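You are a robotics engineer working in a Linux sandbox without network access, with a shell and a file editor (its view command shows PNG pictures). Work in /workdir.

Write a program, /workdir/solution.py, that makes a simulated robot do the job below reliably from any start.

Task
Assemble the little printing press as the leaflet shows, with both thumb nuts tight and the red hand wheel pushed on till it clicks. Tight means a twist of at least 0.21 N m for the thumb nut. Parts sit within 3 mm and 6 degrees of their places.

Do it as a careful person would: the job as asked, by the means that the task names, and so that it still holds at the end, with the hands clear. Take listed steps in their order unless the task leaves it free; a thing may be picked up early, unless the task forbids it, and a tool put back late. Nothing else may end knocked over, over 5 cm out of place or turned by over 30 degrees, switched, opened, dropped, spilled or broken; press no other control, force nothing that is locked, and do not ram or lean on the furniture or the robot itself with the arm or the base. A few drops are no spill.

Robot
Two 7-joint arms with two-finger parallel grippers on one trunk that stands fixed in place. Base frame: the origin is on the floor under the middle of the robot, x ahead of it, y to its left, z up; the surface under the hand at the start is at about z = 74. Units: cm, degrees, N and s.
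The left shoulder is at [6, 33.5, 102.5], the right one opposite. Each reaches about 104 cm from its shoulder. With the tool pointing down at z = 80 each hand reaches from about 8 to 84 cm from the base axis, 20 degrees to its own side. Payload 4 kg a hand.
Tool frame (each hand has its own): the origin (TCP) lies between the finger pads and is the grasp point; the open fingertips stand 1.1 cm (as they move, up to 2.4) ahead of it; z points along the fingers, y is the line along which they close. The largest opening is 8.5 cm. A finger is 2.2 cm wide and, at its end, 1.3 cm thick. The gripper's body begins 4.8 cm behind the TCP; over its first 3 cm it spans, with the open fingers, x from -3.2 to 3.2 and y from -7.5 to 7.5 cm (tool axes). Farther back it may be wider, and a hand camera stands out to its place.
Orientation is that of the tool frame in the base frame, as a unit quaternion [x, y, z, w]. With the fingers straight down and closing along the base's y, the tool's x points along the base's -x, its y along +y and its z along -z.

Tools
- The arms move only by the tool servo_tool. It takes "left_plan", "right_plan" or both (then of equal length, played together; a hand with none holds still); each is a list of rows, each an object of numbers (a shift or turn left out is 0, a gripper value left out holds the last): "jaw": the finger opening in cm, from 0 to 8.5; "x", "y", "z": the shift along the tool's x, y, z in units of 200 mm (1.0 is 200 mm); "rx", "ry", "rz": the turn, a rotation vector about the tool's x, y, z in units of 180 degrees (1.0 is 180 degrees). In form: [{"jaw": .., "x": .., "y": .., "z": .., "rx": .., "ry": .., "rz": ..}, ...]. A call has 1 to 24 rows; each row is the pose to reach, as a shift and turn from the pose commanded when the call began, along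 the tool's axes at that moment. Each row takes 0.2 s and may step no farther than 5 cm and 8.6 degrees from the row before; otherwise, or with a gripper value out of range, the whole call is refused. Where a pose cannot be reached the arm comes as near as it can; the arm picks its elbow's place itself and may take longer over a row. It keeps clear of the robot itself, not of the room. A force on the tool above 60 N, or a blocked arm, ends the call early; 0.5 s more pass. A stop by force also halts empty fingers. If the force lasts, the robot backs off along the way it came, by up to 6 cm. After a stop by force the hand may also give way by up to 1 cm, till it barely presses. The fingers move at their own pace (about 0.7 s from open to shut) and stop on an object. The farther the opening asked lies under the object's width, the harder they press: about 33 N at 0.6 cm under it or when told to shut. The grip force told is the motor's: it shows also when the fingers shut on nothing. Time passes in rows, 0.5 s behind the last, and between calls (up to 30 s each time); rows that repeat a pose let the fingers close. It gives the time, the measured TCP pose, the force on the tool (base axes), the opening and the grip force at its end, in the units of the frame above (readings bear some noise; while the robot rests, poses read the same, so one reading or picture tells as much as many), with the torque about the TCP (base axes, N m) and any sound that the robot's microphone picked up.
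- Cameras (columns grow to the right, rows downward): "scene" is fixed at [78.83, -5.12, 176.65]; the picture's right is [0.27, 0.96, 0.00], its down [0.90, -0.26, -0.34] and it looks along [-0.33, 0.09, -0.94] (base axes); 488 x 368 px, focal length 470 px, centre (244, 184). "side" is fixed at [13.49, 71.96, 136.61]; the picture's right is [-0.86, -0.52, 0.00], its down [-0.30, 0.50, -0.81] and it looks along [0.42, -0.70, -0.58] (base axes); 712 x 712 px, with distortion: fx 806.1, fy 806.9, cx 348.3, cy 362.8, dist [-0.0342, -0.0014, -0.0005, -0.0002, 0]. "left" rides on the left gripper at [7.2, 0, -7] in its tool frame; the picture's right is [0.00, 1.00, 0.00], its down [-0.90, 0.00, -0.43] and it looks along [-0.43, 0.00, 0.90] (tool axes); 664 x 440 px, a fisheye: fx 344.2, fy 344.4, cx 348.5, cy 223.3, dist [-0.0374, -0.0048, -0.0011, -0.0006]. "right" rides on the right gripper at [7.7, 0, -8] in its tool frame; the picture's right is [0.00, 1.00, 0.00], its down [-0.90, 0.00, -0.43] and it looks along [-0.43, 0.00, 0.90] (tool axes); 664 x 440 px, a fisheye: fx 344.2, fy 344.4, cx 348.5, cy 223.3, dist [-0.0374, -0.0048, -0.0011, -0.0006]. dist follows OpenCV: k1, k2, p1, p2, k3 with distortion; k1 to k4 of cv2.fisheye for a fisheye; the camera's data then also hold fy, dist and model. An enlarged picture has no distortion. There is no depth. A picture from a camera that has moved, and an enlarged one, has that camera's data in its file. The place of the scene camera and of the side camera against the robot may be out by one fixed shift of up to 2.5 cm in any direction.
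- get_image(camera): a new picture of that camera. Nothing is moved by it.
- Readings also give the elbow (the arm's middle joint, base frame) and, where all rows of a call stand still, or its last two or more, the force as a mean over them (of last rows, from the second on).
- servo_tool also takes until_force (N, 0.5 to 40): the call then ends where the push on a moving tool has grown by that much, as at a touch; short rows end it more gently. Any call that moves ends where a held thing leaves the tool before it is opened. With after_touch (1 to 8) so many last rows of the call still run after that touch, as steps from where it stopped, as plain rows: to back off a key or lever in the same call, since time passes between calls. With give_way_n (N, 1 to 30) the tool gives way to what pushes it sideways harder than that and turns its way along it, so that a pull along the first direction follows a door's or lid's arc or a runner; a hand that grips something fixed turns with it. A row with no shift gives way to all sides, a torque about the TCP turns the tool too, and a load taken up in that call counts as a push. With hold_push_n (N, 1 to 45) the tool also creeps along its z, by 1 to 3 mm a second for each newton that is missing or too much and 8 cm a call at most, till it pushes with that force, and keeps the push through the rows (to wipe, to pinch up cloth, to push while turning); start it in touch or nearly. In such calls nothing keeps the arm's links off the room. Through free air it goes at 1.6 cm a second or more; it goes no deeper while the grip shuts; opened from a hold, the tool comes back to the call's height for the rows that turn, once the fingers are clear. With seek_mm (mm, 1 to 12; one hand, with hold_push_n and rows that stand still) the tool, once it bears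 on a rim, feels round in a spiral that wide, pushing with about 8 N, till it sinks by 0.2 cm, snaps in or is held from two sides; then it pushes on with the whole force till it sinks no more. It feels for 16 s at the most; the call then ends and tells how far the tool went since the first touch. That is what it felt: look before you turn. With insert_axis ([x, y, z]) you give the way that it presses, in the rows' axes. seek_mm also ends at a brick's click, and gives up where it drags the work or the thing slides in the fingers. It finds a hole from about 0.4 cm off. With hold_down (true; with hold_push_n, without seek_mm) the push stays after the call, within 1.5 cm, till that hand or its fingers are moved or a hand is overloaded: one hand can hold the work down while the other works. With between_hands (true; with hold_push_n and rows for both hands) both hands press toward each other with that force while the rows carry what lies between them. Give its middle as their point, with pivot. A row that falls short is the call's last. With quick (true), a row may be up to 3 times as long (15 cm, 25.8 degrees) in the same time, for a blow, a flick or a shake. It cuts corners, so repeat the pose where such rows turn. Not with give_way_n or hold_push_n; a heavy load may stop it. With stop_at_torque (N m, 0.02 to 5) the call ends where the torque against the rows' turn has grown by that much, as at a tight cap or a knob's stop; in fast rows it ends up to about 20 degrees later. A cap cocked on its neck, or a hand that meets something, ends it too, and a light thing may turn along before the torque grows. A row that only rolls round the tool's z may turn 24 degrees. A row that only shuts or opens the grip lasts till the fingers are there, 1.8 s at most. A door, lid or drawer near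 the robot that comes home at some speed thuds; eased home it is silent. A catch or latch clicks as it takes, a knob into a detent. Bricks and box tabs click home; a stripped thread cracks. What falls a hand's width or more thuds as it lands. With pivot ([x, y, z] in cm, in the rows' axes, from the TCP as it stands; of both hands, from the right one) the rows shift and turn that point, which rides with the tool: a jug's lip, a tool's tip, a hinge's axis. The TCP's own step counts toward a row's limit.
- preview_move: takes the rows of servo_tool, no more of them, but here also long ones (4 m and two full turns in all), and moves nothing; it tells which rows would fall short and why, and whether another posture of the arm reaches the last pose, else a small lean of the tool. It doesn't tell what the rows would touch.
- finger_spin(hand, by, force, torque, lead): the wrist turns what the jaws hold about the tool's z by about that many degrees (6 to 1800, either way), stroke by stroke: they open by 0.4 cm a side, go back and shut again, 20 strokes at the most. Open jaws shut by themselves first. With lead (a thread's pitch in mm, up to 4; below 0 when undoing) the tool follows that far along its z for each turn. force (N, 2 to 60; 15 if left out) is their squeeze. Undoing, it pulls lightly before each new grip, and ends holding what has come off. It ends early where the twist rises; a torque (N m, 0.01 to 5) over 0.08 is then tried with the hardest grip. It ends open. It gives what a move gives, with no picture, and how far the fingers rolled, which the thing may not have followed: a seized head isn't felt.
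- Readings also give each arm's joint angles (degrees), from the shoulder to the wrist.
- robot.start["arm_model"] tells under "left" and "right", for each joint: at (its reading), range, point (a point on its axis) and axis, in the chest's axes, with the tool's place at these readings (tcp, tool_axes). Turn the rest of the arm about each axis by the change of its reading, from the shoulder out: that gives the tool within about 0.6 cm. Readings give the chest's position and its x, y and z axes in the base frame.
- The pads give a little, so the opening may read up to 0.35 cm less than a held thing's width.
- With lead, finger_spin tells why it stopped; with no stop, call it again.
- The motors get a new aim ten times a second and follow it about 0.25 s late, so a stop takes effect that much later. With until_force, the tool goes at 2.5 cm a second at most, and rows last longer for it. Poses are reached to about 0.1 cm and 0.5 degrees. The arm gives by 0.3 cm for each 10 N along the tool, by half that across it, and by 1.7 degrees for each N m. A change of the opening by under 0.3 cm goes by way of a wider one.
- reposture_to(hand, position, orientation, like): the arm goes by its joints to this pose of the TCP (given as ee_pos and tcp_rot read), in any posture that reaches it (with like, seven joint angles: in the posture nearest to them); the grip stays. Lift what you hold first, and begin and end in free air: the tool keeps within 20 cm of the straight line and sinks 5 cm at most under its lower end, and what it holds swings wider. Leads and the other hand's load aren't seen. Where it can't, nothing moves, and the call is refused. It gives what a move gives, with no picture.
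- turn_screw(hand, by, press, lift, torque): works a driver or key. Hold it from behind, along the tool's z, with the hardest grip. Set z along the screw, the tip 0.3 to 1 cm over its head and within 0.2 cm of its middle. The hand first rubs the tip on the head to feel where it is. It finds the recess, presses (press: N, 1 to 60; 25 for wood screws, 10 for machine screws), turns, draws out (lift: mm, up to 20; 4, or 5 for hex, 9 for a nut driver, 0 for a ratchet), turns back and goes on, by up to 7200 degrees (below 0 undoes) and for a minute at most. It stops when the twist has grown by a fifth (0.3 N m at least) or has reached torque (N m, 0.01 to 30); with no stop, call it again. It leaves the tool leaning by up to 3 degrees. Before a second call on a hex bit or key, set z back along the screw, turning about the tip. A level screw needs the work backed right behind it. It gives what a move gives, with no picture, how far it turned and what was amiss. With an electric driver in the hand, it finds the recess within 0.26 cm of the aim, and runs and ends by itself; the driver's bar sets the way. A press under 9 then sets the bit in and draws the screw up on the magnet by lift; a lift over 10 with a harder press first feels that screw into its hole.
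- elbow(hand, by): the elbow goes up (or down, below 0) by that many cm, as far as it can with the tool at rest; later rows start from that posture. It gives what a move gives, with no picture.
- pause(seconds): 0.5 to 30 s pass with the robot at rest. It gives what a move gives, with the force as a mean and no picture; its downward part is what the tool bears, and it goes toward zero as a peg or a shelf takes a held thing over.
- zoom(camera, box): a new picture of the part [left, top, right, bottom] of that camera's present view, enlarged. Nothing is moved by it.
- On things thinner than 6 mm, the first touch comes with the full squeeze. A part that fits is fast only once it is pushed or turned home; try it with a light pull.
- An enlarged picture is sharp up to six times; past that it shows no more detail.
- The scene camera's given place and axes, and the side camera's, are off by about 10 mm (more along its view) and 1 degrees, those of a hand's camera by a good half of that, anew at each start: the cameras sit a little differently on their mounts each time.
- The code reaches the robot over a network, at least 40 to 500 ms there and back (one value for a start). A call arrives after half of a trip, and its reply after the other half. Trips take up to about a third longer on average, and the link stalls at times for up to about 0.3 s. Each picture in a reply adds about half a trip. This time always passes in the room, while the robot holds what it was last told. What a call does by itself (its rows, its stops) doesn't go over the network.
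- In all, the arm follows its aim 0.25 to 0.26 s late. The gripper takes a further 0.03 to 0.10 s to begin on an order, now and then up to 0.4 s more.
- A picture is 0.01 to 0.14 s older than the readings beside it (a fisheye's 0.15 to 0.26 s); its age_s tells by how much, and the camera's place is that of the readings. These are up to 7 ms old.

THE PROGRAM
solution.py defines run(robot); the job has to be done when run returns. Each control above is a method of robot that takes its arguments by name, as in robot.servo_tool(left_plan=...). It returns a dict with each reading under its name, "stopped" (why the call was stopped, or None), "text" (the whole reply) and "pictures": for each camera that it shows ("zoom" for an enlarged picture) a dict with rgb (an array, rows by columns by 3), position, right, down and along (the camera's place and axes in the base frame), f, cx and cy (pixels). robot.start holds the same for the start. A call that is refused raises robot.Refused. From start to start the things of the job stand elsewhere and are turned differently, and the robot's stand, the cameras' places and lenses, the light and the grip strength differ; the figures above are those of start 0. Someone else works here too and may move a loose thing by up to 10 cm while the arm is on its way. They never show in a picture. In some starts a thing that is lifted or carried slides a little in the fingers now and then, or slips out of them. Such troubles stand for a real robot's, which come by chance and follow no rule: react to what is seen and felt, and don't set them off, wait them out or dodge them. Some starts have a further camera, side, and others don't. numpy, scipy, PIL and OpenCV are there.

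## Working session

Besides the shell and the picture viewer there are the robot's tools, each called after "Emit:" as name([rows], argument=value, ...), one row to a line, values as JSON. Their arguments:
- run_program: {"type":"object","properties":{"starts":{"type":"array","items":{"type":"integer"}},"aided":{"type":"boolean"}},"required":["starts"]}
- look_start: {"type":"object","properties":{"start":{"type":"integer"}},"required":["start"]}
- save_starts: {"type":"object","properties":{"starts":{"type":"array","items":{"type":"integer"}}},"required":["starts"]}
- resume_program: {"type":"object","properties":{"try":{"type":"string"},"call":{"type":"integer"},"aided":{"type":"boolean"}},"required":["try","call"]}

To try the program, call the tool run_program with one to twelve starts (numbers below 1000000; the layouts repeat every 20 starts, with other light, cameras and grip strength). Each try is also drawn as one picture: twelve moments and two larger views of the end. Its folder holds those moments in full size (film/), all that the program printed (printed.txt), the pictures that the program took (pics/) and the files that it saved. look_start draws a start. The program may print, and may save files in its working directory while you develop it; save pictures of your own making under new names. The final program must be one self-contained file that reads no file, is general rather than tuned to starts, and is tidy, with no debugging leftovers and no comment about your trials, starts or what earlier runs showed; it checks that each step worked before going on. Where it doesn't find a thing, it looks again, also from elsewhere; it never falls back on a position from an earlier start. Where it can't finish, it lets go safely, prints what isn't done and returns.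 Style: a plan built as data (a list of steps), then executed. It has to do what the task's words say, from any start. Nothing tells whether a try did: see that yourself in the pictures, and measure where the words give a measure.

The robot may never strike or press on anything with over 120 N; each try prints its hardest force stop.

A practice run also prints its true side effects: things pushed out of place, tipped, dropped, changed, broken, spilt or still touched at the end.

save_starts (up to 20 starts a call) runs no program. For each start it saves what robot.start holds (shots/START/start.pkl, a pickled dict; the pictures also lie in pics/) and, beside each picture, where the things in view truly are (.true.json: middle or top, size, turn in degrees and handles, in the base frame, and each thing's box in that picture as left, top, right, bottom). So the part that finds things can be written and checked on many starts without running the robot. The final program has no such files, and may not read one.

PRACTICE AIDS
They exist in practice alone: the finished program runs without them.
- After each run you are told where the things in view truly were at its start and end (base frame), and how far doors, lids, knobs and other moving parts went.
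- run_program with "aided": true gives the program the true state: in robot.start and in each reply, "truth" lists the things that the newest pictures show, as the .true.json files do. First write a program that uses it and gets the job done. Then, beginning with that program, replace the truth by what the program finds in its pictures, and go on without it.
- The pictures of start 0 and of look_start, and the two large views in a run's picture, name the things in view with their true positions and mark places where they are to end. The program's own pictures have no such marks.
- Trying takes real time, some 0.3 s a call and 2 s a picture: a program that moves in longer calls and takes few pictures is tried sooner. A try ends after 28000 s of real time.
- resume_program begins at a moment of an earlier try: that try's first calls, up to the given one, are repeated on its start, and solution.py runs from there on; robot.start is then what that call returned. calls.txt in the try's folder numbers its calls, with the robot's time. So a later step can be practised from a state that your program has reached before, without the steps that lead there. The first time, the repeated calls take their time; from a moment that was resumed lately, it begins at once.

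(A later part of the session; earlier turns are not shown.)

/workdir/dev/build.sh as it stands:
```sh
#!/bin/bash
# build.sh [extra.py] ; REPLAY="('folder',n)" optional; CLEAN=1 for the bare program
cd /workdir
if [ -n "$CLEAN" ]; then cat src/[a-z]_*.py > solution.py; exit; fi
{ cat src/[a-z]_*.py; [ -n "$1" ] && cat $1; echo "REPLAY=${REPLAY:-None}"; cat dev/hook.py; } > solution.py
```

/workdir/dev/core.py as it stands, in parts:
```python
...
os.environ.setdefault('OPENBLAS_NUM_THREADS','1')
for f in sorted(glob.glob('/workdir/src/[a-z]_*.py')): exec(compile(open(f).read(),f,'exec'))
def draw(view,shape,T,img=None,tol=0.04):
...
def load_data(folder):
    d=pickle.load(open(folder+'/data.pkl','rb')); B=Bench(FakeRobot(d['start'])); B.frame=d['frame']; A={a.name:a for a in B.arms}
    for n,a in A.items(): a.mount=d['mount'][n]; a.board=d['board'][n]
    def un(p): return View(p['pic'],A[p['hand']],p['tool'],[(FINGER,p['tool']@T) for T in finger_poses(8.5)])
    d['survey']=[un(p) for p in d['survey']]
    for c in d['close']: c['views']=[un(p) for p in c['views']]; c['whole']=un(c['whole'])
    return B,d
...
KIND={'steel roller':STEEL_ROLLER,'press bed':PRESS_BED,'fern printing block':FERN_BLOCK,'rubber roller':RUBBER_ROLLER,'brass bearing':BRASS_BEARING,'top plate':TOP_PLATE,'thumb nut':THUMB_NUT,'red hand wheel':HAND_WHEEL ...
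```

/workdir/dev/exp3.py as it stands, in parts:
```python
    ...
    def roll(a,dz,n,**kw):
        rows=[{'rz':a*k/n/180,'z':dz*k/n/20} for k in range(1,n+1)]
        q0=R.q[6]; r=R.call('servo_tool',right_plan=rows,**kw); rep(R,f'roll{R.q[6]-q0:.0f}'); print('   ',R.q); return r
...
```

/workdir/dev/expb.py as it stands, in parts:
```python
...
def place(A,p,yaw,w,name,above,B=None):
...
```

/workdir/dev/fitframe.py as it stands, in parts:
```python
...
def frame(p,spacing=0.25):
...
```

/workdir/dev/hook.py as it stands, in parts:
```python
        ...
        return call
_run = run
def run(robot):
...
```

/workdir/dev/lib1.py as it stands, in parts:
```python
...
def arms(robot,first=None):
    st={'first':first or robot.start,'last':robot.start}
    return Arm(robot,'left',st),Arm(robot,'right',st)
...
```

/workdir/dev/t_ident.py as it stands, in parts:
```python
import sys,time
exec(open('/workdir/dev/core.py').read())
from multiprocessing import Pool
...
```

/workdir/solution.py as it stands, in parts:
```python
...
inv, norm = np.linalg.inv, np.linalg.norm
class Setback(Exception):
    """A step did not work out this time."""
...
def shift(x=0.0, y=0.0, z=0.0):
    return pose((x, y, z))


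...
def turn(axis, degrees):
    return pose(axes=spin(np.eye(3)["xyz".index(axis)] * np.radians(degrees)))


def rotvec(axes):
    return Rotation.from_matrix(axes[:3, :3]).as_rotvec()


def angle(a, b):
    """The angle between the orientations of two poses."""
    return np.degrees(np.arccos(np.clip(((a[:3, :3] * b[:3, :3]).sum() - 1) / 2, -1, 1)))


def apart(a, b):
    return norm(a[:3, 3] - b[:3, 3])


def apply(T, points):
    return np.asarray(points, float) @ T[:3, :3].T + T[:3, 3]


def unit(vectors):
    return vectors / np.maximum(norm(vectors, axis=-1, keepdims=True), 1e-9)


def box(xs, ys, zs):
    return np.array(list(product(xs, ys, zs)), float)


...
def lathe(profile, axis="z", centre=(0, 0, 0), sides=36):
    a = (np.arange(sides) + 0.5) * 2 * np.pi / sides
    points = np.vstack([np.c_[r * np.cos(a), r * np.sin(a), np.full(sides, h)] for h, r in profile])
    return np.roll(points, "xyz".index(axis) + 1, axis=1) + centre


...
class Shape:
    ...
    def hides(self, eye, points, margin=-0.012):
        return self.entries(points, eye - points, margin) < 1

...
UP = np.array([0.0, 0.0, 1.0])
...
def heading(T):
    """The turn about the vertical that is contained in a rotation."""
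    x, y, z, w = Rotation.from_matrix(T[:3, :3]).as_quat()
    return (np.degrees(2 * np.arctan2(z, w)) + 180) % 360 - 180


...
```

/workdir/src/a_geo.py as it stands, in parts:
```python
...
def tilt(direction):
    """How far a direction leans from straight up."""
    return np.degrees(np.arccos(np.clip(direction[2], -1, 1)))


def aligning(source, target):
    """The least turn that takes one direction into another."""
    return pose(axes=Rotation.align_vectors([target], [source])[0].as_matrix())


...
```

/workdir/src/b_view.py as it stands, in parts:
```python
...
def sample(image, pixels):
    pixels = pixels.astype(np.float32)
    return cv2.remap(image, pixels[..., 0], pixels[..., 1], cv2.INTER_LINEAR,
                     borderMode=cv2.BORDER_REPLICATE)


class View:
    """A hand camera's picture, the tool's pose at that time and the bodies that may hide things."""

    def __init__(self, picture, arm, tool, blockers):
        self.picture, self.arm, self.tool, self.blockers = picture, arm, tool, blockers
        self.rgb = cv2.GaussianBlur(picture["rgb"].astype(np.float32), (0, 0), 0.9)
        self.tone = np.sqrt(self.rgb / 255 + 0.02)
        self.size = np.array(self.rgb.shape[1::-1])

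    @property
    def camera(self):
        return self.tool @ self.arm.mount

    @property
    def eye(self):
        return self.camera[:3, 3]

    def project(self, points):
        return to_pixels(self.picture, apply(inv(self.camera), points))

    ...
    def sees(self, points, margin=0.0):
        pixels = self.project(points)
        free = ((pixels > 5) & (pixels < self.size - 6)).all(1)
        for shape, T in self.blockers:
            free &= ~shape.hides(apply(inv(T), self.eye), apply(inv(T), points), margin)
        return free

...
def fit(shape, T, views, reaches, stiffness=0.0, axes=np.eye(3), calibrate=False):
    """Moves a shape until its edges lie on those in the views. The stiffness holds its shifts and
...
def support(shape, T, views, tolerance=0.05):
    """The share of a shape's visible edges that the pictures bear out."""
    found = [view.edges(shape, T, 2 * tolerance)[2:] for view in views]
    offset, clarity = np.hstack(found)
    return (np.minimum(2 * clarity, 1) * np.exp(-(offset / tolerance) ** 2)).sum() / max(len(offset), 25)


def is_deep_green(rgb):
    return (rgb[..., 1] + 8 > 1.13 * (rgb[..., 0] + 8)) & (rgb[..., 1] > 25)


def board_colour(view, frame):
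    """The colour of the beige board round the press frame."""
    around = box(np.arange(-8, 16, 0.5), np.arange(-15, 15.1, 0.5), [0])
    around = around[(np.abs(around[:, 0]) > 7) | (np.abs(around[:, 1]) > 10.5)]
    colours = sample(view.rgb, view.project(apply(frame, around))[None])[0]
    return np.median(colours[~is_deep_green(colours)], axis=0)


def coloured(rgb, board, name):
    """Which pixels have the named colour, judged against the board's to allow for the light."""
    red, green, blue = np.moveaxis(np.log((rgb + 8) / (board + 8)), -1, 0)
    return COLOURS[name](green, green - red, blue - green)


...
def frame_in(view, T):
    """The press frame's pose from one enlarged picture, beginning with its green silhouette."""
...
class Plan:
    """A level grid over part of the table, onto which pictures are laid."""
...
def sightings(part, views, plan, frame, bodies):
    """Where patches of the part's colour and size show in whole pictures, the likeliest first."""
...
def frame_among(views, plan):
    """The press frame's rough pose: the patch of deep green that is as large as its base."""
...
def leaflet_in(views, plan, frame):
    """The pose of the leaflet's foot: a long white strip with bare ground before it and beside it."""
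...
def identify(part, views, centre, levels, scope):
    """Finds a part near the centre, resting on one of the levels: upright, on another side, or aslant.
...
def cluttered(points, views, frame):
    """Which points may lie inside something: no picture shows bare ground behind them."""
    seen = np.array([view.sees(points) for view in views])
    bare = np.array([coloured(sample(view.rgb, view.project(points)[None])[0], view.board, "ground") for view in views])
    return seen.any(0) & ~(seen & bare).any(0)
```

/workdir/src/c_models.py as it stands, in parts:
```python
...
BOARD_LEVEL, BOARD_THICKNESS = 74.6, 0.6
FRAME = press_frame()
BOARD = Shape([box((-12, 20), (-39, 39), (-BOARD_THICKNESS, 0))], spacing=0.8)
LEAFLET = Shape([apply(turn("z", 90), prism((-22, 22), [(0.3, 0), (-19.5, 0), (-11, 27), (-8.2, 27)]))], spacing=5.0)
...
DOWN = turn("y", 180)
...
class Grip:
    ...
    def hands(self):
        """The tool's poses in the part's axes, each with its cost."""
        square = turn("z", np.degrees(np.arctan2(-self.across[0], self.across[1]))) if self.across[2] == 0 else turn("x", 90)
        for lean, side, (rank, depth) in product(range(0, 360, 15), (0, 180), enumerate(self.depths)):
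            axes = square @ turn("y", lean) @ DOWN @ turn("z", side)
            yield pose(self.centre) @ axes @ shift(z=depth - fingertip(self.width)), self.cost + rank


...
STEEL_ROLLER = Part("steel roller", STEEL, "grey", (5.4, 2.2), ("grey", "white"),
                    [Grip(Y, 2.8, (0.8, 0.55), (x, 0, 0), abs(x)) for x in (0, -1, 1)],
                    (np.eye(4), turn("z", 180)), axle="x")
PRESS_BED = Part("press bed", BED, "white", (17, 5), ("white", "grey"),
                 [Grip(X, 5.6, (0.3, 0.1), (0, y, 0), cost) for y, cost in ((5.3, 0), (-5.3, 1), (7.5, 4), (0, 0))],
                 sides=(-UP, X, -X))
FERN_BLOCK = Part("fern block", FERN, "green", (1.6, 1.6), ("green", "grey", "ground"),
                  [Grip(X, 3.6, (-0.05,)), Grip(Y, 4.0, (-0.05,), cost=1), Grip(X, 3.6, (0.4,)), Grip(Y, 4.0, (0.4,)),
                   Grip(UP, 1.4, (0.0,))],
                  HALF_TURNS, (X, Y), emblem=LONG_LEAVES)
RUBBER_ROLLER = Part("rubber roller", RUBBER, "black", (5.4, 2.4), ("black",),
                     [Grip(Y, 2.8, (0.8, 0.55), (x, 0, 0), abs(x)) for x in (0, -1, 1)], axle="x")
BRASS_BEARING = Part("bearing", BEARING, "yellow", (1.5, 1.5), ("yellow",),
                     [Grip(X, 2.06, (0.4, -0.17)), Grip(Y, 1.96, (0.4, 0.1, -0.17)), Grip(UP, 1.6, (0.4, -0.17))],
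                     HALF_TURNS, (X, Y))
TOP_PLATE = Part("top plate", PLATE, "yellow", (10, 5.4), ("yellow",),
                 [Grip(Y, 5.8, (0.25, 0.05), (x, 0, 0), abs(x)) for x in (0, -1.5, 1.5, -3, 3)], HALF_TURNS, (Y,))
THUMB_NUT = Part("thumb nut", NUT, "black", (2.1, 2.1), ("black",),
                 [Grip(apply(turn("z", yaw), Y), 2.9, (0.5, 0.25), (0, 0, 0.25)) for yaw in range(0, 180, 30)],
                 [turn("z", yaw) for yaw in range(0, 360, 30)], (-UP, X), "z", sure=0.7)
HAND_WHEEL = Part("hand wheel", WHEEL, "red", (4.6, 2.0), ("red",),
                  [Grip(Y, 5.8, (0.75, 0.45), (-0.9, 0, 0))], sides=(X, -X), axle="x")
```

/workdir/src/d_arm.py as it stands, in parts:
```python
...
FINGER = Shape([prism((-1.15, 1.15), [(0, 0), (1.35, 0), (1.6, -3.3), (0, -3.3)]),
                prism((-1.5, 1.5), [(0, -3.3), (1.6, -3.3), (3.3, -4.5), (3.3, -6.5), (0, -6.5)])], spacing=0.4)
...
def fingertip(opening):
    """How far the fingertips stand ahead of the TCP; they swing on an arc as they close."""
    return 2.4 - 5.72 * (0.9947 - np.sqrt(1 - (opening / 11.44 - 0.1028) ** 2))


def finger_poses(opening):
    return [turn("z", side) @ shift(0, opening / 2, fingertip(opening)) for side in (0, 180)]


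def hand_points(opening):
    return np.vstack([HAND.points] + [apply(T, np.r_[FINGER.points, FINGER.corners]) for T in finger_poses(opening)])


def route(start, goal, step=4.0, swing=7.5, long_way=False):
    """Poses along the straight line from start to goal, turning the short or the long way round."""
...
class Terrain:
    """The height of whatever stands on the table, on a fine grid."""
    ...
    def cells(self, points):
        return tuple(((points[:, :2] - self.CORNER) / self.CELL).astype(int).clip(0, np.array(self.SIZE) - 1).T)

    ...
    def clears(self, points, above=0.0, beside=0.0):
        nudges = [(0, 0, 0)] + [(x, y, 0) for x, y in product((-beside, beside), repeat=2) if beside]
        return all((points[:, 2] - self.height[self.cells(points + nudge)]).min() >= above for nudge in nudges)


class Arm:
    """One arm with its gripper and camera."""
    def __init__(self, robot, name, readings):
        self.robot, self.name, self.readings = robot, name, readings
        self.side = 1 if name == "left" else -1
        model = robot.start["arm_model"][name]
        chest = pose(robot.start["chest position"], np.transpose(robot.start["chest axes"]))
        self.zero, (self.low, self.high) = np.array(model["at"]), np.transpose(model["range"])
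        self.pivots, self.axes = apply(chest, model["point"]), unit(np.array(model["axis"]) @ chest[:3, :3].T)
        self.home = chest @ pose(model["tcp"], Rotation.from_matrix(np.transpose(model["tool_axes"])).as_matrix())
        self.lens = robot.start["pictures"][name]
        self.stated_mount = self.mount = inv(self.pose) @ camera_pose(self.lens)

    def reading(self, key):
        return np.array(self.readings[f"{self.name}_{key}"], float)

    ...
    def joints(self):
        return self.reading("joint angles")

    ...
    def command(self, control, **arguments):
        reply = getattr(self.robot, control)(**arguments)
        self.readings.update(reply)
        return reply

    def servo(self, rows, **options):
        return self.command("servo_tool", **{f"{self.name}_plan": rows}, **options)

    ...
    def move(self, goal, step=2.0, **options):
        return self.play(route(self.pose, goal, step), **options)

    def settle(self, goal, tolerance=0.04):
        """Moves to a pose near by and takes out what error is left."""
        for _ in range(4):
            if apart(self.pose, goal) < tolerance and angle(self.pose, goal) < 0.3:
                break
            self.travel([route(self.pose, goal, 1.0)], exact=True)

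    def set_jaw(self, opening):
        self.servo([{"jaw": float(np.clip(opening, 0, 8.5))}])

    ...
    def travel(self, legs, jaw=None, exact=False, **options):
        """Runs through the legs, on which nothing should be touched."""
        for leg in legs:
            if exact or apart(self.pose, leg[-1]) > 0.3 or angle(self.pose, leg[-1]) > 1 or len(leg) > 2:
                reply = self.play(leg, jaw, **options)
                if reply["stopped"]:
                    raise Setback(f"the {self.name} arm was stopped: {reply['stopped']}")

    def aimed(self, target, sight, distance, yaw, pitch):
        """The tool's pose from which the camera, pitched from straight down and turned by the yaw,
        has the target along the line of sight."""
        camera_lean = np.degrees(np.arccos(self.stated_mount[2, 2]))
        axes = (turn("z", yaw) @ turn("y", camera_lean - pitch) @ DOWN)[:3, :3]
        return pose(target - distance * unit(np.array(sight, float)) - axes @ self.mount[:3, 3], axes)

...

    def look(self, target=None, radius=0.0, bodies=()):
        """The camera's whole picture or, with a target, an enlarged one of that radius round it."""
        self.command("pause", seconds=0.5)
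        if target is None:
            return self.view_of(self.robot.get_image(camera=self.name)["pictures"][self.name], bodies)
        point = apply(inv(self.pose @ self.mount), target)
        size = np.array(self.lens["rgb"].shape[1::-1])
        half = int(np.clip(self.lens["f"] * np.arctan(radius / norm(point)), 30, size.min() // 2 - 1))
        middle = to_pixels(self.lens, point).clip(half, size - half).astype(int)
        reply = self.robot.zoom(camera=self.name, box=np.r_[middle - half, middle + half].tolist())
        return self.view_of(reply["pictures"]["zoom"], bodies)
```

```bash
cd /workdir; python3 - <<'EOF'
def sub(fn, old, new, count=1):
    s=open(fn).read(); assert old in s, (fn, old[:60]); open(fn,'w').write(s.replace(old,new,count))
f='/workdir/src/b_view.py'
sub(f,'''    """The colour of the beige board round the press frame."""
    around = box(np.arange(-8, 16, 0.5), np.arange(-15, 15.1, 0.5), [0])
    around = around[(np.abs(around[:, 0]) > 7) | (np.abs(around[:, 1]) > 10.5)]
    colours = sample(view.rgb, view.project(apply(frame, around))[None])[0]
    return np.median(colours[~is_deep_green(colours)], axis=0)
''','''    """The colour that the beige board under the press frame has in this picture."""
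    around = box(np.arange(-11, 19.1), np.arange(-38, 38.1), [0])
    around = apply(frame, around[(np.abs(around[:, 0]) > 7) | (np.abs(around[:, 1]) > 10.5)])
    colours = sample(view.rgb, view.project(around)[None])[0]
    colours = colours[view.sees(around) & ~is_deep_green(colours)]
    return np.median(colours if len(colours) > 30 else view.rgb.reshape(-1, 3), axis=0)
''')
sub(f,'''    bare = np.array([coloured(sample(view.rgb, view.project(points)[None])[0], view.board, "ground") for view in views])
''','''    bare = np.array([coloured(sample(view.rgb, view.project(points)[None])[0], board_colour(view, frame), "ground")
                     for view in views])
''')
EOF
cat > src/e_bench.py <<'EOF'

# --------------------------------------------------------------------------------------- the bench

CLEAR_HEIGHT = 112
CALIBRATION_VIEWS = ((-90, 52), (-90, 2), (-180, 25), (-270, 25), (-60, 45), (-135, 10), (-120, 45))
OUTLOOKS = (((48, 41, -90), (48, 13, -90)),
            ((40, 30, -180), (56, 36, -270), (54, 4, -270), (36, 8, -90)))


@dataclass
class Find:
    """A part seen at a pose, with the enlarged and the whole pictures of it."""
    part: Part
    arm: Arm
    pose: np.ndarray
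    views: list
    wholes: list


class Bench:
    """What is known about the work on the table, and the ways of looking at it."""

    def __init__(self, robot):
        readings = dict(robot.start)
        self.arms = [Arm(robot, name, readings) for name in ("left", "right")]
        self.frame = self.board = self.leaflet = self.active = None
        self.seated, self.survey, self.recent = [], [], []
        self.terrain = Terrain(101)

    @property
    def press(self):
        """The frame and the parts seated in it, as shapes with their poses."""
        return [(FRAME, self.frame)] + [(part.shape, self.frame @ T) for part, T in self.seated]

    def remap(self):
        self.terrain = Terrain(self.board[2, 3] - BOARD_THICKNESS,
                               [(BOARD, self.board), (LEAFLET, self.leaflet)] + self.press)

    def way(self, arm, goal, opening=8.5, load=np.zeros((0, 3)), start=None):
        return arm.way(goal, self.terrain, np.r_[hand_points(opening), load], BOARD_LEVEL + 7.5, start)

    def park(self, arm):
        """Raises an arm and takes it to its own side, in a posture with room on every joint."""
        arm.travel([route(arm.pose, shift(z=max(0, CLEAR_HEIGHT - arm.pose[2, 3])) @ arm.pose)])
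        arm.command("reposture_to", hand=arm.name, position=[34, 48 * arm.side, CLEAR_HEIGHT],
                    orientation=[1, 0, 0, 0], like=[25 * arm.side, 0, 0, 70, 0, 70, 0])
        note("parked", arm.name, arm.pose[:3, 3], arm.joints) #DBG

    def use(self, arm):
        """Gives the room over the table to one arm."""
        if self.active not in (arm, None):
            self.park(self.active)
        self.active = arm

    def visit(self, arm, goals):
        """Takes the open hand to the first of the goals that is free and within reach."""
        self.use(arm)
        hand = hand_points(8.5)
        for goal in goals:
            way = self.terrain.clears(apply(goal, hand), 1.5, 1.0) and self.way(arm, goal)
            if way:
                arm.travel(way[0], 8.5)
                return True
        return False

    def look_round(self, outlooks):
        """Takes whole pictures of the table from above."""
        self.survey, self.recent = [], []
        for arm in sorted(self.arms, key=lambda arm: arm is not self.active)[::1 if self.active else -1]:
            for x, y, yaw in outlooks:
                target = np.array([x, y * arm.side, BOARD_LEVEL])
                if self.visit(arm, (arm.aimed(target, -UP, height, (yaw + swing) * arm.side, 13)
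                                    for swing in (0, 180, -30, 30) for height in (43, 47, 38))):
                    self.survey.append(arm.look())
                note("outlook", arm.name, arm.pose[:3, 3], arm.joints) #DBG

    def prepare(self):
        """Finds the frame, the board and the leaflet, and calibrates both hand cameras."""
        for arm in self.arms:
            self.park(arm)
        for outlooks in OUTLOOKS:
            self.look_round(outlooks)
            self.board = self.frame = frame_among(self.survey, Plan((48, 0, BOARD_LEVEL + 2), (32, 50), 0.5))
            if self.frame is not None:
                self.leaflet = leaflet_in(self.survey, Plan(apply(self.frame, (22, 0, -0.3)), (12, 40), 0.25), self.frame)
            if self.leaflet is not None:
                break
        else:
            raise Setback("the press frame and its leaflet are not to be seen")
        note("frame", self.frame[:3, 3], heading(self.frame), "leaflet", self.leaflet[:3, 3], heading(self.leaflet)) #DBG
        self.remap()
        for arm in sorted(self.arms, key=lambda arm: arm is not self.active):
            self.calibrate(arm)
        self.board = fit(BOARD, self.frame, self.survey, (1.5, 1.0, 0.6, 0.3), (0, 0, 1e6, 1e9, 1e9, 0))
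        note("board", (inv(self.frame) @ self.board)[:3, 3], heading(self.board)) #DBG
        self.remap()

    def calibrate(self, arm):
        """Finds where the arm's camera really sits, from views of the frame from several sides."""
        views, seen = [], []
        for yaw, pitch in CALIBRATION_VIEWS:
            centre = apply(self.frame, (0, 0, 3))
            sight = apply(turn("z", yaw * arm.side) @ turn("y", -pitch), -UP)
            if not self.visit(arm, (arm.aimed(centre, sight, distance, yaw * arm.side, pitch + 7)
                                    for distance in (29, 34))):
                continue
            view = arm.look(centre, 13.5 if views else 16)
            T, score = frame_in(view, self.frame)
            note("calibration", arm.name, yaw, pitch, T[:3, 3], score, arm.joints) #DBG
            if score > 0.55:
                views.append(view)
                seen.append(T)
                self.frame = shift(*T[:2, 3], BOARD_LEVEL) @ turn("z", heading(T))
            if len(views) < 4:
                continue
            equations = np.vstack([np.c_[np.eye(3), -view.camera[:3, :3]] for view in views])
            solution = np.linalg.lstsq(equations, np.hstack([T[:3, 3] for T in seen]), rcond=None)[0]
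            arm.mount = arm.stated_mount @ pose(solution[3:])
            T = fit(FRAME, pose(solution[:3], self.frame[:3, :3]), views,
                    (0.5, 0.4, 0.3, 0.2, 0.12, 0.08, 0.06), calibrate=True)
            note("calibrated", arm.name, T[:3, 3], np.degrees(rotvec(T)), (inv(arm.stated_mount) @ arm.mount)[:3, 3], [support(FRAME, T, [view]) for view in views]) #DBG
            if min(support(FRAME, T, [view]) for view in views) > 0.5:
                arm.board = np.median([board_colour(view, T) for view in views], axis=0)
                self.frame = shift(*T[:3, 3]) @ turn("z", heading(T))
                return self.remap()
            arm.mount = arm.stated_mount
        raise Setback(f"the {arm.name} camera could not be calibrated")

    def close_views(self, arm, target, radius):
        """Enlarged and whole pictures of a place from two sides."""
        rim = target + lathe([(0, min(radius, 3.0))], sides=8)
        sights = [apply(turn("z", yaw) @ turn("y", lean), -UP) for lean in (18, 30) for yaw in range(0, 360, 45)]
        hidden = [sum(shape.hides(apply(inv(T), target - 25 * sight), apply(inv(T), rim)).sum()
                      for shape, T in self.press) for sight in sights]
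        views, wholes = [], []
        self.use(arm)
        for _ in range(2):
            goals, now = [], arm.pose
            for (sight, loss), farther, swing in product(zip(sights, hidden), (0, 6, 14), (0, 45, -45, 90, -90, 180)):
                if all(sight @ unit(target - view.eye) < np.cos(np.radians(30)) for view in views):
                    yaw = heading(now @ DOWN) + swing
                    ahead = np.degrees(np.arcsin(apply(turn("z", -yaw), sight)[0]))
                    goal = arm.aimed(target, sight, 20 + radius * 0.7 + farther, yaw, np.clip(ahead + 8, 8, 35))
                    cost = 3 * loss + farther + abs(swing) / 20 + 0.1 * apart(goal, now) + 40 * (1 + sight[2])
                    goals.append((cost, goal))
            if not self.visit(arm, (goal for _, goal in sorted(goals, key=lambda pair: pair[0]))):
                raise Setback(f"the {arm.name} arm cannot look there")
            views.append(arm.look(target, radius + 2.5, self.press))
            wholes.append(arm.look(settled=True))
        self.recent = wholes
        return views, wholes

    def examine(self, part, place):
        """Looks closely at a place; gives the part if it is there."""
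        offset = place[1] - self.frame[1, 3] / 2
        arm = self.active if abs(offset) < 4 else self.arms[int(offset < 0)]
        views, wholes = self.close_views(arm, place, part.shape.radius)
        T, score = identify(part, views, place, self.levels(place), 1.8)
        note("examined", part.name, place, T[:3, 3], heading(T), tilt(T[:3, 2]), score, arm.joints) #DBG
        taken = any(other is part and apart(self.frame @ seat, T) < 1 for other, seat in self.seated)
        return Find(part, arm, T, views, wholes) if score > 0.52 and not taken else None

    def levels(self, place):
        """The heights of the surfaces on which something near a place may rest."""
        heights = self.terrain.height[self.terrain.cells(place + box(*[np.arange(-2, 2.1, 0.5)] * 2, [0]))]
        heights = np.r_[heights, self.board[2, 3] + np.array([-BOARD_THICKNESS, 0, 0.6])]
        return [np.median(heights[np.rint(heights / 0.6) == k]) for k in np.unique(np.rint(heights / 0.6))]

    def locate(self, part, place=None):
        """Finds a part: where it was last, where the pictures at hand suggest, or after looking round."""
        found = place is not None and self.examine(part, place)
        plan = Plan(apply(self.board, (4, 0, 1.3)), (27, 58), 0.3)
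        for outlooks in (None, *OUTLOOKS):
            if outlooks and not found:
                self.look_round(outlooks)
            tried = []
            while not found and len(tried) < (3 if outlooks else 2):
                places = sightings(part, self.survey + self.recent, plan, self.board, self.press + [(LEAFLET, self.leaflet)])
                places = [place for place in places if all(norm(place - other) > 2 for other in tried)]
                if not places:
                    break
                tried.append(places[0])
                found = self.examine(part, places[0])
        if not found:
            raise Setback(f"the {part.name} is not to be seen")
        return found

    def forget(self, part, T):
        """Blanks a part that has been taken away in the pictures at hand."""
        for view in self.survey + self.recent:
            view.blockers.append((part.shape, T))

    def refit_frame(self, view):
        """Measures the frame anew, since it stands loose."""
        T = fit(FRAME, self.frame, [view], (0.4, 0.25, 0.12, 0.08, 0.06), (1, 1, 60, 1e6, 1e6, 50))
        score = support(FRAME, T, [view])
        note("refit", (inv(self.frame) @ T)[:3, 3], heading(inv(self.frame) @ T), score) #DBG
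        if score < 0.3:
            raise Setback("the press frame is not where it was")
        self.frame = T
EOF
python3 - <<'EOF'
def sub(fn, old, new, count=1):
    s=open(fn).read(); assert old in s, (fn, old[:60]); open(fn,'w').write(s.replace(old,new,count))
f='/workdir/src/d_arm.py'
sub(f,'''    def look(self, target=None, radius=0.0, bodies=()):
        """The camera's whole picture or, with a target, an enlarged one of that radius round it."""
        self.command("pause", seconds=0.5)
''','''    def look(self, target=None, radius=0.0, bodies=(), settled=False):
        """The camera's whole picture or, with a target, an enlarged one of that radius round it."""
        if not settled:
            self.command("pause", seconds=0.5)
''')
EOF
cat > src/f_job.py <<'EOF'

# ----------------------------------------------------------------------------------------- the job

SPARE_OPENING, LET_GO_OPENING = 1.4, 1.0
ATTEMPTS = 8


@dataclass
class Step:
    words: str
    part: Part
    seat: np.ndarray            # the part's place, in the axes of what carries it
    entry: float                # how far before that place it first meets the press
    action: str = "set_in"
    carrier: Part = None        # the part that carries it, if not the frame
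    way_in: tuple = (0, 0, -1)


@dataclass
class Hold:
    """A part in the fingers, with its pose in the tool's axes."""
    part: Part
    arm: Arm
    width: float
    inside: np.ndarray

    @property
    def pose(self):
        return self.arm.pose @ self.inside

    @property
    def load(self):
        return apply(self.inside, np.r_[self.part.shape.points, self.part.shape.corners])


class Assembler(Bench):
    """Fetches the parts and fits them."""

    def __init__(self, robot):
        super().__init__(robot)
        self.refused = robot.Refused
        self.hold = self.last_seen = None
        self.blocked = []

    def seat(self, step):
        carriers = [T for part, T in self.seated if part is step.carrier]
        return self.frame @ (carriers[0] if carriers else np.eye(4)) @ step.seat

    def before(self, step, distance):
        """The shift that goes back by this distance along the step's way in."""
        return pose(-distance * self.frame[:3, :3] @ step.way_in)

    def fits(self, tool, width, spare, above=0.1, beside=0.1):
        """Whether the hand has room at a pose, shut on a part and opened from it."""
        return all(self.terrain.clears(apply(tool, hand_points(min(8.5, opening))), above, beside)
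                   for opening in (width, width + spare))

    def seatings(self, step, inside, width, leeway=0.0):
        """The part's twin places that the hand can serve with the part held like this, the best first."""
        seats = [self.seat(step) @ twin for twin in step.part.equals]
        tools = [seat @ inv(inside) for seat in seats]
        return [seat for seat, tool in zip(seats, tools)
                if tilt(-tool[:3, 2]) < 46 and self.fits(shift(z=leeway) @ tool, width, LET_GO_OPENING, 0.05, 0.05)]

    def restings(self, part, inside, width, spot):
        """The poses in which the hand could lay a part down at a spot, the nearest to upright first."""
        ups = [up for up in (UP, -UP, *(sign * unit(np.cross(UP, inside[1, :3] + 1e-6)) for sign in (1, -1)))
               if np.ptp(part.shape.corners @ up) < 4.5 or (part.axle == "x" and up is UP)]
        poses = []
        for up in ups:
            T = pose(spot - UP * (part.shape.corners @ up).min()) @ aligning(up, UP)
            lean = tilt(-(T @ inv(inside))[:3, 2])
            if lean < 52 and self.fits(T @ inv(inside), width, LET_GO_OPENING, 0.03, 0.0):
                poses.append((min(tilt((T @ twin)[:3, 2]) for twin in part.equals), lean, T))
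        return [(wrong, T) for wrong, _, T in sorted(poses, key=lambda entry: (round(entry[0]), entry[1]))]

    def grasps(self, step, found):
        """The ways of taking a part, the best first: those that can seat it, then those that right it."""
        part, options = found.part, []
        flat = apply(self.board, (14, 0, 0))
        for grip in part.grips:
            fingers = np.vstack([apply(T, FINGER.points[::3]) for opening in (grip.width + 0.6, grip.width + SPARE_OPENING)
                                 for T in finger_poses(min(8.5, opening))])
            for hand, cost in grip.hands():
                tool = found.pose @ hand
                lean = tilt(-tool[:3, 2])
                if lean > 52 or not self.fits(tool, grip.width, SPARE_OPENING):
                    continue
                seats = self.seatings(step, inv(hand), grip.width)
                rests = [] if seats else self.restings(part, inv(hand), grip.width, flat)
                if seats:
                    cost += tilt(-(seats[0] @ hand)[:3, 2]) / 6
                elif rests:
                    cost += 25 + rests[0][0] / 2
                else:
                    continue
                cost += lean / 12 + sum(20 for other in self.blocked if apart(tool, other) < 1.2 and
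                                        abs(tool[:3, 1] @ other[:3, 1]) > 0.9)
                options.append([cost, tool, grip, seats, apply(tool, fingers)])
        for option in options:
            low = option[4][option[4][:, 2] < self.board[2, 3] + 6.5]
            option[0] += 0.5 * cluttered(low, found.wholes, self.board).sum() if len(low) else 0
        options.sort(key=lambda option: option[0])
        note("grasps", len(options), [round(option[0], 1) for option in options[:8]]) #DBG
        return [option[1:4] for option in options]

    def pick(self, step, found):
        """Takes a part up and measures it in the fingers."""
        part, arm = found.part, found.arm
        for tool, grip, seats in self.grasps(step, found):
            opening, hand = min(8.5, grip.width + SPARE_OPENING), inv(found.pose) @ tool
            start = tool @ shift(z=-4)
            way = self.terrain.clears(apply(start, hand_points(opening)), 0.1, 0.1) and self.way(arm, start, opening)
            load = apply(inv(hand), part.shape.corners)
            if way and (not seats or any(self.way(arm, self.before(step, step.entry + 1) @ seat @ hand, grip.width,
                                                  load, (start, way[1])) for seat in seats)):
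                break
        else:
            raise Setback(f"there is no way to grasp the {part.name}")
        note("grasp", arm.name, tool[:3, 3], heading(tool @ DOWN), tilt(-tool[:3, 2]), grip.width, bool(seats)) #DBG
        arm.travel(way[0], opening)
        arm.settle(start, 0.12)
        view = arm.look(found.pose[:3, 3], part.shape.radius + 1, self.press)
        T = part.held_still(found.pose, found.views + [view], (0.15, 0.08, 0.06))
        note("again", (T - found.pose)[:3, 3], support(part.shape, T, [view])) #DBG
        if support(part.shape, T, [view], 0.08) < 0.35:
            self.last_seen = None
            self.forget(part, found.pose)
            self.recent.append(arm.look(settled=True))
            raise Setback(f"the {part.name} has moved")
        tool = T @ hand
        try:
            arm.travel([route(arm.pose, tool @ shift(z=-1.2), 0.5)], until_force=5)
            arm.travel([route(arm.pose, tool, 0.25)], until_force=5)
            arm.set_jaw(0)
            note("shut", (inv(tool) @ arm.pose)[:3, 3], arm.gap, arm.reading("ft_force")) #DBG
            if abs(arm.gap - grip.width) > 0.4:
                raise Setback(f"the fingers did not close on the {part.name}")
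        except Setback:
            self.blocked.append(tool)
            arm.set_jaw(opening)
            arm.move(start)
            raise
        inside = inv(arm.pose) @ T
        inside = shift(y=-apply(inside, grip.centre)[1]) @ inside
        self.hold = Hold(part, arm, grip.width, inside)
        self.last_seen = None
        self.forget(part, T)
        arm.travel([route(arm.pose, shift(z=3) @ arm.pose, 0.5)], until_force=12)
        self.measure_hold()
        return bool(seats)

    def measure_hold(self, radius=0.0, target=None):
        """Measures where the part lies in the fingers; gives the picture."""
        hold = self.hold
        part, arm = hold.part, hold.arm
        view = arm.look(hold.pose[:3, 3] if target is None else target, max(radius, part.shape.radius + 0.8))
        axes = view.tool[:3, :3]
        best = None, -1.0
        for x, z in ((0, 0), (0, 0.5), (0.5, 0), (-0.5, 0), (0, 1.0), (0.6, 0.6), (-0.6, 0.6), (0, -0.5)):
            guess = view.tool @ shift(x, 0, z) @ hold.inside
            T = part.held_still(guess, [view], (0.35, 0.25, 0.15, 0.08, 0.06), (0.5, 3, 3, 30, 1, 30), axes)
            best = max(best, (T, support(part.shape, T, [view])), key=lambda pair: pair[1])
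            if best[1] > 0.55:
                break
        change = inv(view.tool) @ best[0]
        note("in hand", change[:3, 3], "moved", (change - hold.inside)[:3, 3], np.degrees(rotvec(change @ inv(hold.inside))), best[1], arm.gap) #DBG
        if best[1] < 0.3:
            raise Setback(f"the {part.name} cannot be made out in the fingers")
        hold.inside = change
        view.blockers.append((part.shape, best[0]))
        return view

    def bring(self, step):
        """Carries the held part to just before its place; gives the tool's pose for having it seated."""
        hold = self.hold
        arm = hold.arm
        seats = self.seatings(step, hold.inside, hold.width, 0.15)
        seats.sort(key=lambda seat: angle(seat, hold.pose))
        for seat in seats:
            hover = self.before(step, step.entry + 1) @ seat @ inv(hold.inside)
            way = self.way(arm, hover, hold.width, hold.load)
            if way:
                break
        else:
            self.lay_down()
            raise Setback(f"the {hold.part.name} had to be taken anew")
        twin = inv(self.seat(step)) @ seat
        arm.travel(way[0][:2])
        arm.travel([route(arm.pose, hover, 0.5)], until_force=8)
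        view = self.measure_hold(7.0)
        view.blockers += self.press[1:]
        self.refit_frame(view)
        return self.seat(step) @ twin @ inv(hold.inside)

    def feed(self, step, tool, enough):
        """Moves the held part in under a force guard, feeling for the way where it catches, until it
        is no farther than enough from its place."""
        arm = self.hold.arm
        way_in = self.frame[:3, :3] @ step.way_in
        arm.settle(self.before(step, step.entry + 0.7) @ tool, 0.1)
        arm.settle(self.before(step, step.entry + 0.25) @ tool)
        note("entry", (arm.pose - self.before(step, step.entry + 0.25) @ tool)[:3, 3], angle(arm.pose, tool), arm.joints) #DBG
        for force in (4, 8, 0, 8, 0):
            if force:
                if (tool - arm.pose)[:3, 3] @ way_in < 1.2 or not arm.move(self.before(step, 0.7) @ tool, 0.16, until_force=force)["stopped"]:
                    reply = arm.move(self.before(step, -0.4) @ tool, 0.08, until_force=force)
            else:
                reply = arm.servo([{}] * 3, hold_push_n=10, seek_mm=3, insert_axis=(way_in @ arm.pose[:3, :3]).tolist())
                tool = pose((arm.pose - tool)[:3, 3] - (arm.pose - tool)[:3, 3] @ way_in * way_in) @ tool
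                note(reply["text"]) #DBG
            left = (tool - arm.pose)[:3, 3] @ way_in
            note("fed", force, left, (arm.pose - tool)[:3, 3], arm.reading("ft_force"), arm.readings.get("heard")) #DBG
            if left < enough:
                return
        arm.move(self.before(step, step.entry + 1) @ tool, 0.5)
        raise Setback(f"the {step.part.name} caught on its way in")

    def let_go(self, rise=3.0):
        hold, self.hold = self.hold, None
        self.last_seen = hold.pose[:3, 3]
        hold.arm.set_jaw(hold.width + LET_GO_OPENING)
        hold.arm.travel([route(hold.arm.pose, hold.arm.pose @ shift(z=-rise), 1.0)])

    def confirm(self, step, arm, seat):
        """Checks by eye that a part sits in its place, and takes it into the press."""
        part = step.part
        view = arm.look(seat[:3, 3], part.shape.radius + 1, self.press)
        T = part.held_still(seat, [view], (0.3, 0.2, 0.12, 0.08), (1, 1, 5, 10, 10, 1))
        score = support(part.shape, T, [view], 0.07)
        note("confirm", part.name, (T - seat)[:3, 3], angle(T, seat), score) #DBG
        if score < 0.35 or apart(T, seat) > 0.25 or angle(T, seat) > 4.5:
            raise Setback(f"the {part.name} does not sit in its place")
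        self.seated.append((part, inv(self.frame) @ pose(np.r_[T[:2, 3], seat[2, 3]], seat[:3, :3])))
        self.remap()

    def set_in(self, step):
        arm, tool = self.hold.arm, self.bring(step)
        seat = tool @ self.hold.inside
        self.feed(step, tool, 0.22)
        self.let_go()
        self.confirm(step, arm, seat)

    def screw_on(self, step):
        """Sets a nut on its stud, runs it down stroke by stroke and tightens it."""
        arm, tool = self.hold.arm, self.bring(step)
        self.feed(step, tool, 1.15)
        height = self.hold.pose[2, 3]
        self.let_go()
        stud = self.seat(step)[:2, 3]
        for stroke in range(16):
            yaw = heading(arm.pose @ DOWN)
            grasp = shift(*stud, height - 0.2 + fingertip(2.9)) @ turn("z", yaw) @ DOWN
            if not stroke:
                arm.settle(shift(z=2) @ grasp, 0.3)
            arm.roll(arm.joints[6] - 115, jaw=4.2)
            grasp = pose(grasp[:3, 3]) @ turn("z", heading(arm.pose @ DOWN)) @ DOWN
            arm.settle(grasp, 0.07)
            arm.set_jaw(0)
            if abs(arm.gap - 2.9) > 0.3:
                arm.set_jaw(4.2)
                arm.move(shift(z=4) @ arm.pose)
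                raise Setback("the thumb nut is not on its stud")
            before = arm.pose[2, 3]
            reply = arm.servo([{"rz": 8.5 * k / 180, "z": 0.125 * 8.5 * k / 360 / 20} for k in range(1, 25)], stop_at_torque=0.15)
            height = max(height - 0.07, self.seat(step)[2, 3])
            note("stroke", arm.pose[:3, 3], height, arm.gap, arm.reading("ft_force"), arm.reading("torque"), arm.joints, reply["stopped"]) #DBG
            twists = []
            while reply["stopped"] and len(twists) < 8 and sum(twist > 0.3 for twist in twists) < 2:
                arm.servo([{"rz": 2 / 180}] * 2)
                twists.append(arm.reading("torque")[2])
            note("twists", twists) if twists else 0 #DBG
            arm.set_jaw(4.2)
            if sum(twist > 0.3 for twist in twists) >= 2:
                break
        else:
            arm.move(shift(z=4) @ arm.pose)
            raise Setback("the thumb nut does not come tight")
        arm.move(shift(z=3) @ arm.pose)
        self.confirm(step, arm, self.seat(step) @ turn("z", heading(inv(self.frame) @ arm.pose @ DOWN)))

    def push_on(self, step):
        """Pushes the wheel on to its journal until it clicks."""
        arm, tool = self.hold.arm, self.bring(step)
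        seat = tool @ self.hold.inside
        arm.sounds.clear()
        self.feed(step, tool, 0.6)
        for force in (6, 10, 14):
            if not arm.sounds:
                arm.move(self.before(step, -0.3) @ tool, 0.08, until_force=force)
                note("push", force, (arm.pose - tool)[:3, 3], arm.reading("ft_force"), arm.sounds) #DBG
        if not arm.sounds:
            arm.move(self.before(step, step.entry + 1) @ tool, 0.3)
            raise Setback("the hand wheel did not click")
        self.let_go(4.5)
        self.confirm(step, arm, seat)

    def lay_down(self):
        """Lays the held part on a free spot of the board, as nearly upright as the hand allows."""
        hold = self.hold
        part, arm = hold.part, hold.arm
        views = self.recent + self.survey
        ring = np.vstack([lathe([(0.3, r)], sides=int(6 * r) + 1) for r in np.arange(0.0, part.shape.radius + 3.5, 1.0)])
        spots = apply(self.board, box(np.arange(-6, 15, 2), np.arange(-32, 33, 2), [0]))
        for spot in sorted(spots, key=lambda spot: norm(spot - hold.pose[:3, 3])):
            if not self.terrain.clears(spot + ring) or cluttered(spot + ring, views, self.board).any():
                continue
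            for (_, rest), yaw in product(self.restings(part, hold.inside, hold.width, spot)[:1], (0, 45, -45, 90, -90, 180)):
                yaw += heading(hold.pose @ inv(rest))
                tool = pose(spot) @ turn("z", yaw) @ pose(-spot) @ rest @ inv(hold.inside)
                way = self.fits(tool, hold.width, LET_GO_OPENING, 0.0, 0.0) and \
                    self.way(arm, shift(z=2) @ tool, hold.width, hold.load)
                if way:
                    arm.travel(way[0])
                    arm.move(shift(z=-0.5) @ tool, 0.12, until_force=4)
                    note("laid", hold.pose[:3, 3], (arm.pose - tool)[:3, 3]) #DBG
                    return self.let_go()
        raise Setback(f"there is no room to lay the {part.name} down")

    def carry_out(self, step):
        """Does one step, trying again after each setback."""
        self.last_seen, self.blocked = None, []
        for _ in range(ATTEMPTS):
            try:
                if self.hold and abs(self.hold.arm.gap - self.hold.width) > 0.8:
                    self.hold = None
                    self.look_round(OUTLOOKS[0])
                if self.hold or self.pick(step, self.locate(step.part, self.last_seen)):
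                    return getattr(self, step.action)(step)
                self.lay_down()
            except (Setback, self.refused) as setback:
                print(f"{step.words}: {setback}")
                note("SETBACK", setback) #DBG
                self.active.command("pause", seconds=1)
        raise Setback("it did not work in several tries")

    def stand_clear(self):
        """Puts down what is still held and takes the hands away."""
        if self.hold:
            self.lay_down()
        if self.active:
            self.park(self.active)


PLAN = [
    Step("lay the steel roller in the lower slots", STEEL_ROLLER, shift(z=2.7), 8.0),
    Step("lay the bed on the steel roller", PRESS_BED, shift(z=4.7), 0.4),
    Step("set the fern block in the bed", FERN_BLOCK, shift(0, -5.61, 0.8), 0.45, carrier=PRESS_BED),
    Step("lay the rubber roller in the upper slots", RUBBER_ROLLER, shift(z=7.6), 3.0),
    Step("slide the far bearing in", BRASS_BEARING, shift(4.21, 0, 9.0), 1.65),
    Step("slide the near bearing in", BRASS_BEARING, shift(-4.21, 0, 9.0), 1.65),
    Step("set the top plate on the studs", TOP_PLATE, shift(z=10.35), 2.5),
    Step("screw the far thumb nut tight", THUMB_NUT, shift(4.2, 2, 11.7), 1.5, "screw_on"),
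    Step("screw the near thumb nut tight", THUMB_NUT, shift(-4.2, -2, 11.7), 1.5, "screw_on"),
    Step("push the hand wheel on", HAND_WHEEL, shift(-7.1, 0, 7.6), 1.9, "push_on", way_in=(1, 0, 0)),
]


def run(robot):
    assembler, left = Assembler(robot), list(PLAN)
    try:
        assembler.prepare()
        while left:
            note("STEP", left[0].words) #DBG
            assembler.carry_out(left[0])
            left.pop(0)
    except (Setback, robot.Refused) as setback:
        print(f"Giving up: {setback}")
    try:
        assembler.stand_clear()
    except (Setback, robot.Refused) as setback:
        print(f"The hands could not be taken away: {setback}")
    print("Not done: " + "; ".join(step.words for step in left) if left else "The press is assembled.")
EOF
python3 - <<'EOF'
def sub(fn, old, new, count=1):
    s=open(fn).read(); assert old in s, (fn, old[:60]); open(fn,'w').write(s.replace(old,new,count))
f='/workdir/src/d_arm.py'
sub(f,'''        self.readings.update(reply)
''','''        self.readings.update(reply)
        if reply.get("heard"):
            self.sounds.append(reply["heard"])
''')
sub(f,'''        self.side = 1 if name == "left" else -1
''','''        self.side, self.sounds = 1 if name == "left" else -1, []
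''')
sub(f,'''    def set_jaw(''','''    def roll(self, degrees, jaw):
        """Turns the open hand about its own axis."""
        count = int(np.ceil(abs(degrees) / 23))
        if count:
            self.servo([{"rz": float(degrees * k / count / 180), "jaw": jaw} for k in range(1, count + 1)])

    def set_jaw(''')
sub('/workdir/src/c_models.py','''    @property
    def equals(self):''','''    def held_still(self, T, views, reaches, stiffness=0.0, axes=np.eye(3)):
        """Fits the part's shape without turning it about its axle."""
        fitted = fit(self.shape, T, views, reaches, stiffness, axes)
        if self.axle == "x":
            return pose(fitted[:3, 3], (aligning(T[:3, 0], fitted[:3, 0]) @ T)[:3, :3])
        return fitted

    @property
    def equals(self):''')
sub('/workdir/dev/hook.py','''_run = run''','''_nf = open('notes.txt', 'w')
def _fm(a):
    if isinstance(a, np.ndarray): return '[' + ' '.join(_fm(float(x)) for x in a.ravel()) + ']'
    if isinstance(a, (float, np.floating)): return f'{a:.2f}'.rstrip('0').rstrip('.')
    if isinstance(a, (list, tuple)): return '[' + ' '.join(map(_fm, a)) + ']'
    return str(a)
def note(*a):
    t = next((r['t'] for _, _, r in LOG.log[::-1] if 't' in r), 0)
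    _nf.write(f'#{LOG.n} {t:.0f}s ' + ' '.join(map(_fm, a)) + '\\n'); _nf.flush()
_run = run''')
sub('/workdir/dev/build.sh','''cat src/[a-z]_*.py > solution.py; exit''','''cat src/[a-z]_*.py | grep -v '#DBG$' > solution.py; exit''')
sub('/workdir/dev/core.py','''for f in sorted(glob''','''def note(*a): pass
for f in sorted(glob''')
EOF
dev/build.sh; python3 -c "
exec(open('/workdir/dev/core.py').read())
import time
for s in [100,102,116,109]:
    B,d=load_data(f'runs/010_start{s}')
    t=time.time(); T=frame_among(d['survey'],Plan((48,0,76.6),(32,50),.5)); print(T[:3,3]-d['frame'][:3,3],heading(T),time.time()-t)
    print((inv(d['frame'])@fit(BOARD,d['frame']@shift(.5,-.5),d['survey'],(1.5,1,.6,.3),(0,0,1e6,1e9,1e9,0)))[:3,3])
    A=Assembler.__new__(Assembler); A.__dict__.update(B.__dict__); A.board=A.frame; A.leaflet=A.frame@shift(21.4,0,-.6); A.blocked=[]; A.hold=None
    for step in PLAN:
        A.remap()
        c=[c for c in d['close'] if KIND[c['truth']['name']] is step.part][-1 if 'near' in step.words else 0]
        T,sc=identify(step.part,c['views'],c['hint'],A.levels(c['hint']),1.8)
        t=time.time(); g=A.grasps(step,Find(step.part,c['views'][0].arm,T,c['views'],[c['whole']]))
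        tool,grip,seats=g[0]
        print(s,step.part.name,round(sc,2),c['truth']['yaw']+90,round(heading(T)),len(g),(inv(T)@tool)[:3,3].round(2),grip.across.round(1),round(tilt(-tool[:3,2])),len(seats),round(time.time()-t,1))
        A.seated.append((step.part,inv(A.frame)@A.seat(step)))
"
```

```text
[-0.17846791 -0.01979288  0.04465746] -10.0 0.4023473262786865
[-0.00380369 -0.00685446 -0.00092987]
100 steel roller 0.73 0.0 -180 26 [0.   0.   1.82] [0. 1. 0.] 0 2 0.7
100 press bed 0.88 173.0 173 32 [0.   7.5  1.89] [1. 0. 0.] 0 1 0.6
100 fern block 0.73 177.0 177 4 [-0.   0.   2.3] [0. 1. 0.] 2 1 0.1
100 rubber roller 0.82 0.0 0 41 [-1.    0.    1.57] [0. 1. 0.] 0 1 0.8
100 bearing 0.74 -80.0 100 8 [0.   0.   2.58] [1. 0. 0.] 2 2 0.2
100 bearing 0.74 113.0 113 13 [-0.   -0.    2.58] [1. 0. 0.] 1 2 0.3
100 top plate 0.75 90.0 90 40 [0.   0.   1.69] [0. 1. 0.] 0 2 0.8
100 thumb nut 0.85 -39.0 7 23 [-0.    0.    2.36] [-0.5 -0.9  0. ] 3 12 0.8
100 thumb nut 0.83 74.0 -1 42 [0.   0.   2.11] [0. 1. 0.] 5 12 1.4
100 hand wheel 0.77 0.0 0 16 [-0.9   0.    1.19] [0. 1. 0.] 0 1 0.3
[-0.17526294  0.54037225  0.01406938] -10.0 0.3223230838775635
[-0.0593258  -0.01779442  0.00029353]
102 steel roller 0.74 0.0 0 28 [0.   0.   1.82] [0. 1. 0.] 0 2 0.8
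102 press bed 0.81 38.0 37 28 [-0.    7.5   1.89] [1. 0. 0.] 0 1 0.4
102 fern block 0.74 33.0 33 4 [-0.   0.   2.3] [0. 1. 0.] 3 1 0.1
102 rubber roller 0.79 0.0 0 39 [-0.    0.    1.82] [0. 1. 0.] 0 1 0.7
102 bearing 0.76 28.0 28 1 [0.   1.83 1.83] [1. 0. 0.] 45 0 0.2
102 bearing 0.62 121.0 121 26 [0.   0.   2.58] [1. 0. 0.] 1 2 0.5
102 top plate 0.88 192.0 12 40 [0.   0.   1.69] [0. 1. 0.] 0 2 0.8
102 thumb nut 0.76 106.0 31 139 [-0.    0.    2.11] [-1.  0.  0.] 0 12 5.0
102 thumb nut 0.78 -68.0 37 96 [0.   0.   2.11] [-0.9 -0.5  0. ] 2 12 3.1
102 hand wheel 0.85 0.0 0 16 [-0.9   0.    1.19] [0. 1. 0.] 0 1 0.2
[-0.20348617  0.02122991 -0.00590289] -10.0 0.32355666160583496
[-7.67178140e-02 -7.82967742e-02 -2.50047260e-05]
116 steel roller 0.72 0.0 0 28 [ 0.   -0.    1.82] [0. 1. 0.] 0 2 0.5
116 press bed 0.76 170.0 170 32 [0.   7.5  1.89] [1. 0. 0.] 0 1 0.5
116 fern block 0.7 -14.0 -14 17 [ 0.   -0.    2.35] [1. 0. 0.] 2 1 0.3
116 rubber roller 0.82 0.0 0 40 [0.   0.   1.57] [0. 1. 0.] 0 1 0.8
116 bearing 0.66 184.0 4 18 [0.   0.   2.58] [1. 0. 0.] 1 2 0.3
116 bearing 0.65 -25.0 155 19 [ 0.   -0.    2.58] [1. 0. 0.] 1 2 0.3
116 top plate 0.93 20.0 21 20 [-3.   -0.    1.89] [0. 1. 0.] 0 2 0.3
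116 thumb nut 0.84 -12.0 31 28 [ 0.92 -0.53  2.08] [-0.5 -0.9  0. ] 5 12 0.8
116 thumb nut 0.8 29.0 14 105 [0.   0.   2.11] [-0.5 -0.9  0. ] 1 12 3.0
116 hand wheel 0.83 0.0 0 16 [-0.9   0.    1.19] [0. 1. 0.] 0 1 0.2
[-0.2034257  -0.03607447 -0.03061466] -10.0 0.2500433921813965
[ 4.45646823e-04 -2.05117735e-02  7.00092053e-05]
109 steel roller 0.74 0.0 180 28 [0.   0.   1.82] [0. 1. 0.] 0 2 0.5
109 press bed 0.83 0.0 0 16 [0.   7.5  1.89] [1. 0. 0.] 0 1 0.2
109 fern block 0.7 173.0 173 13 [-0.   0.   2.3] [0. 1. 0.] 2 1 0.2
109 rubber roller 0.76 0.0 0 39 [0.   0.   1.82] [0. 1. 0.] 0 1 0.5Traceback (most recent call last):
  File "<string>", line 14, in <module>
    tool,grip,seats=g[0]
                    ~^^^
IndexError: list index out of range
```

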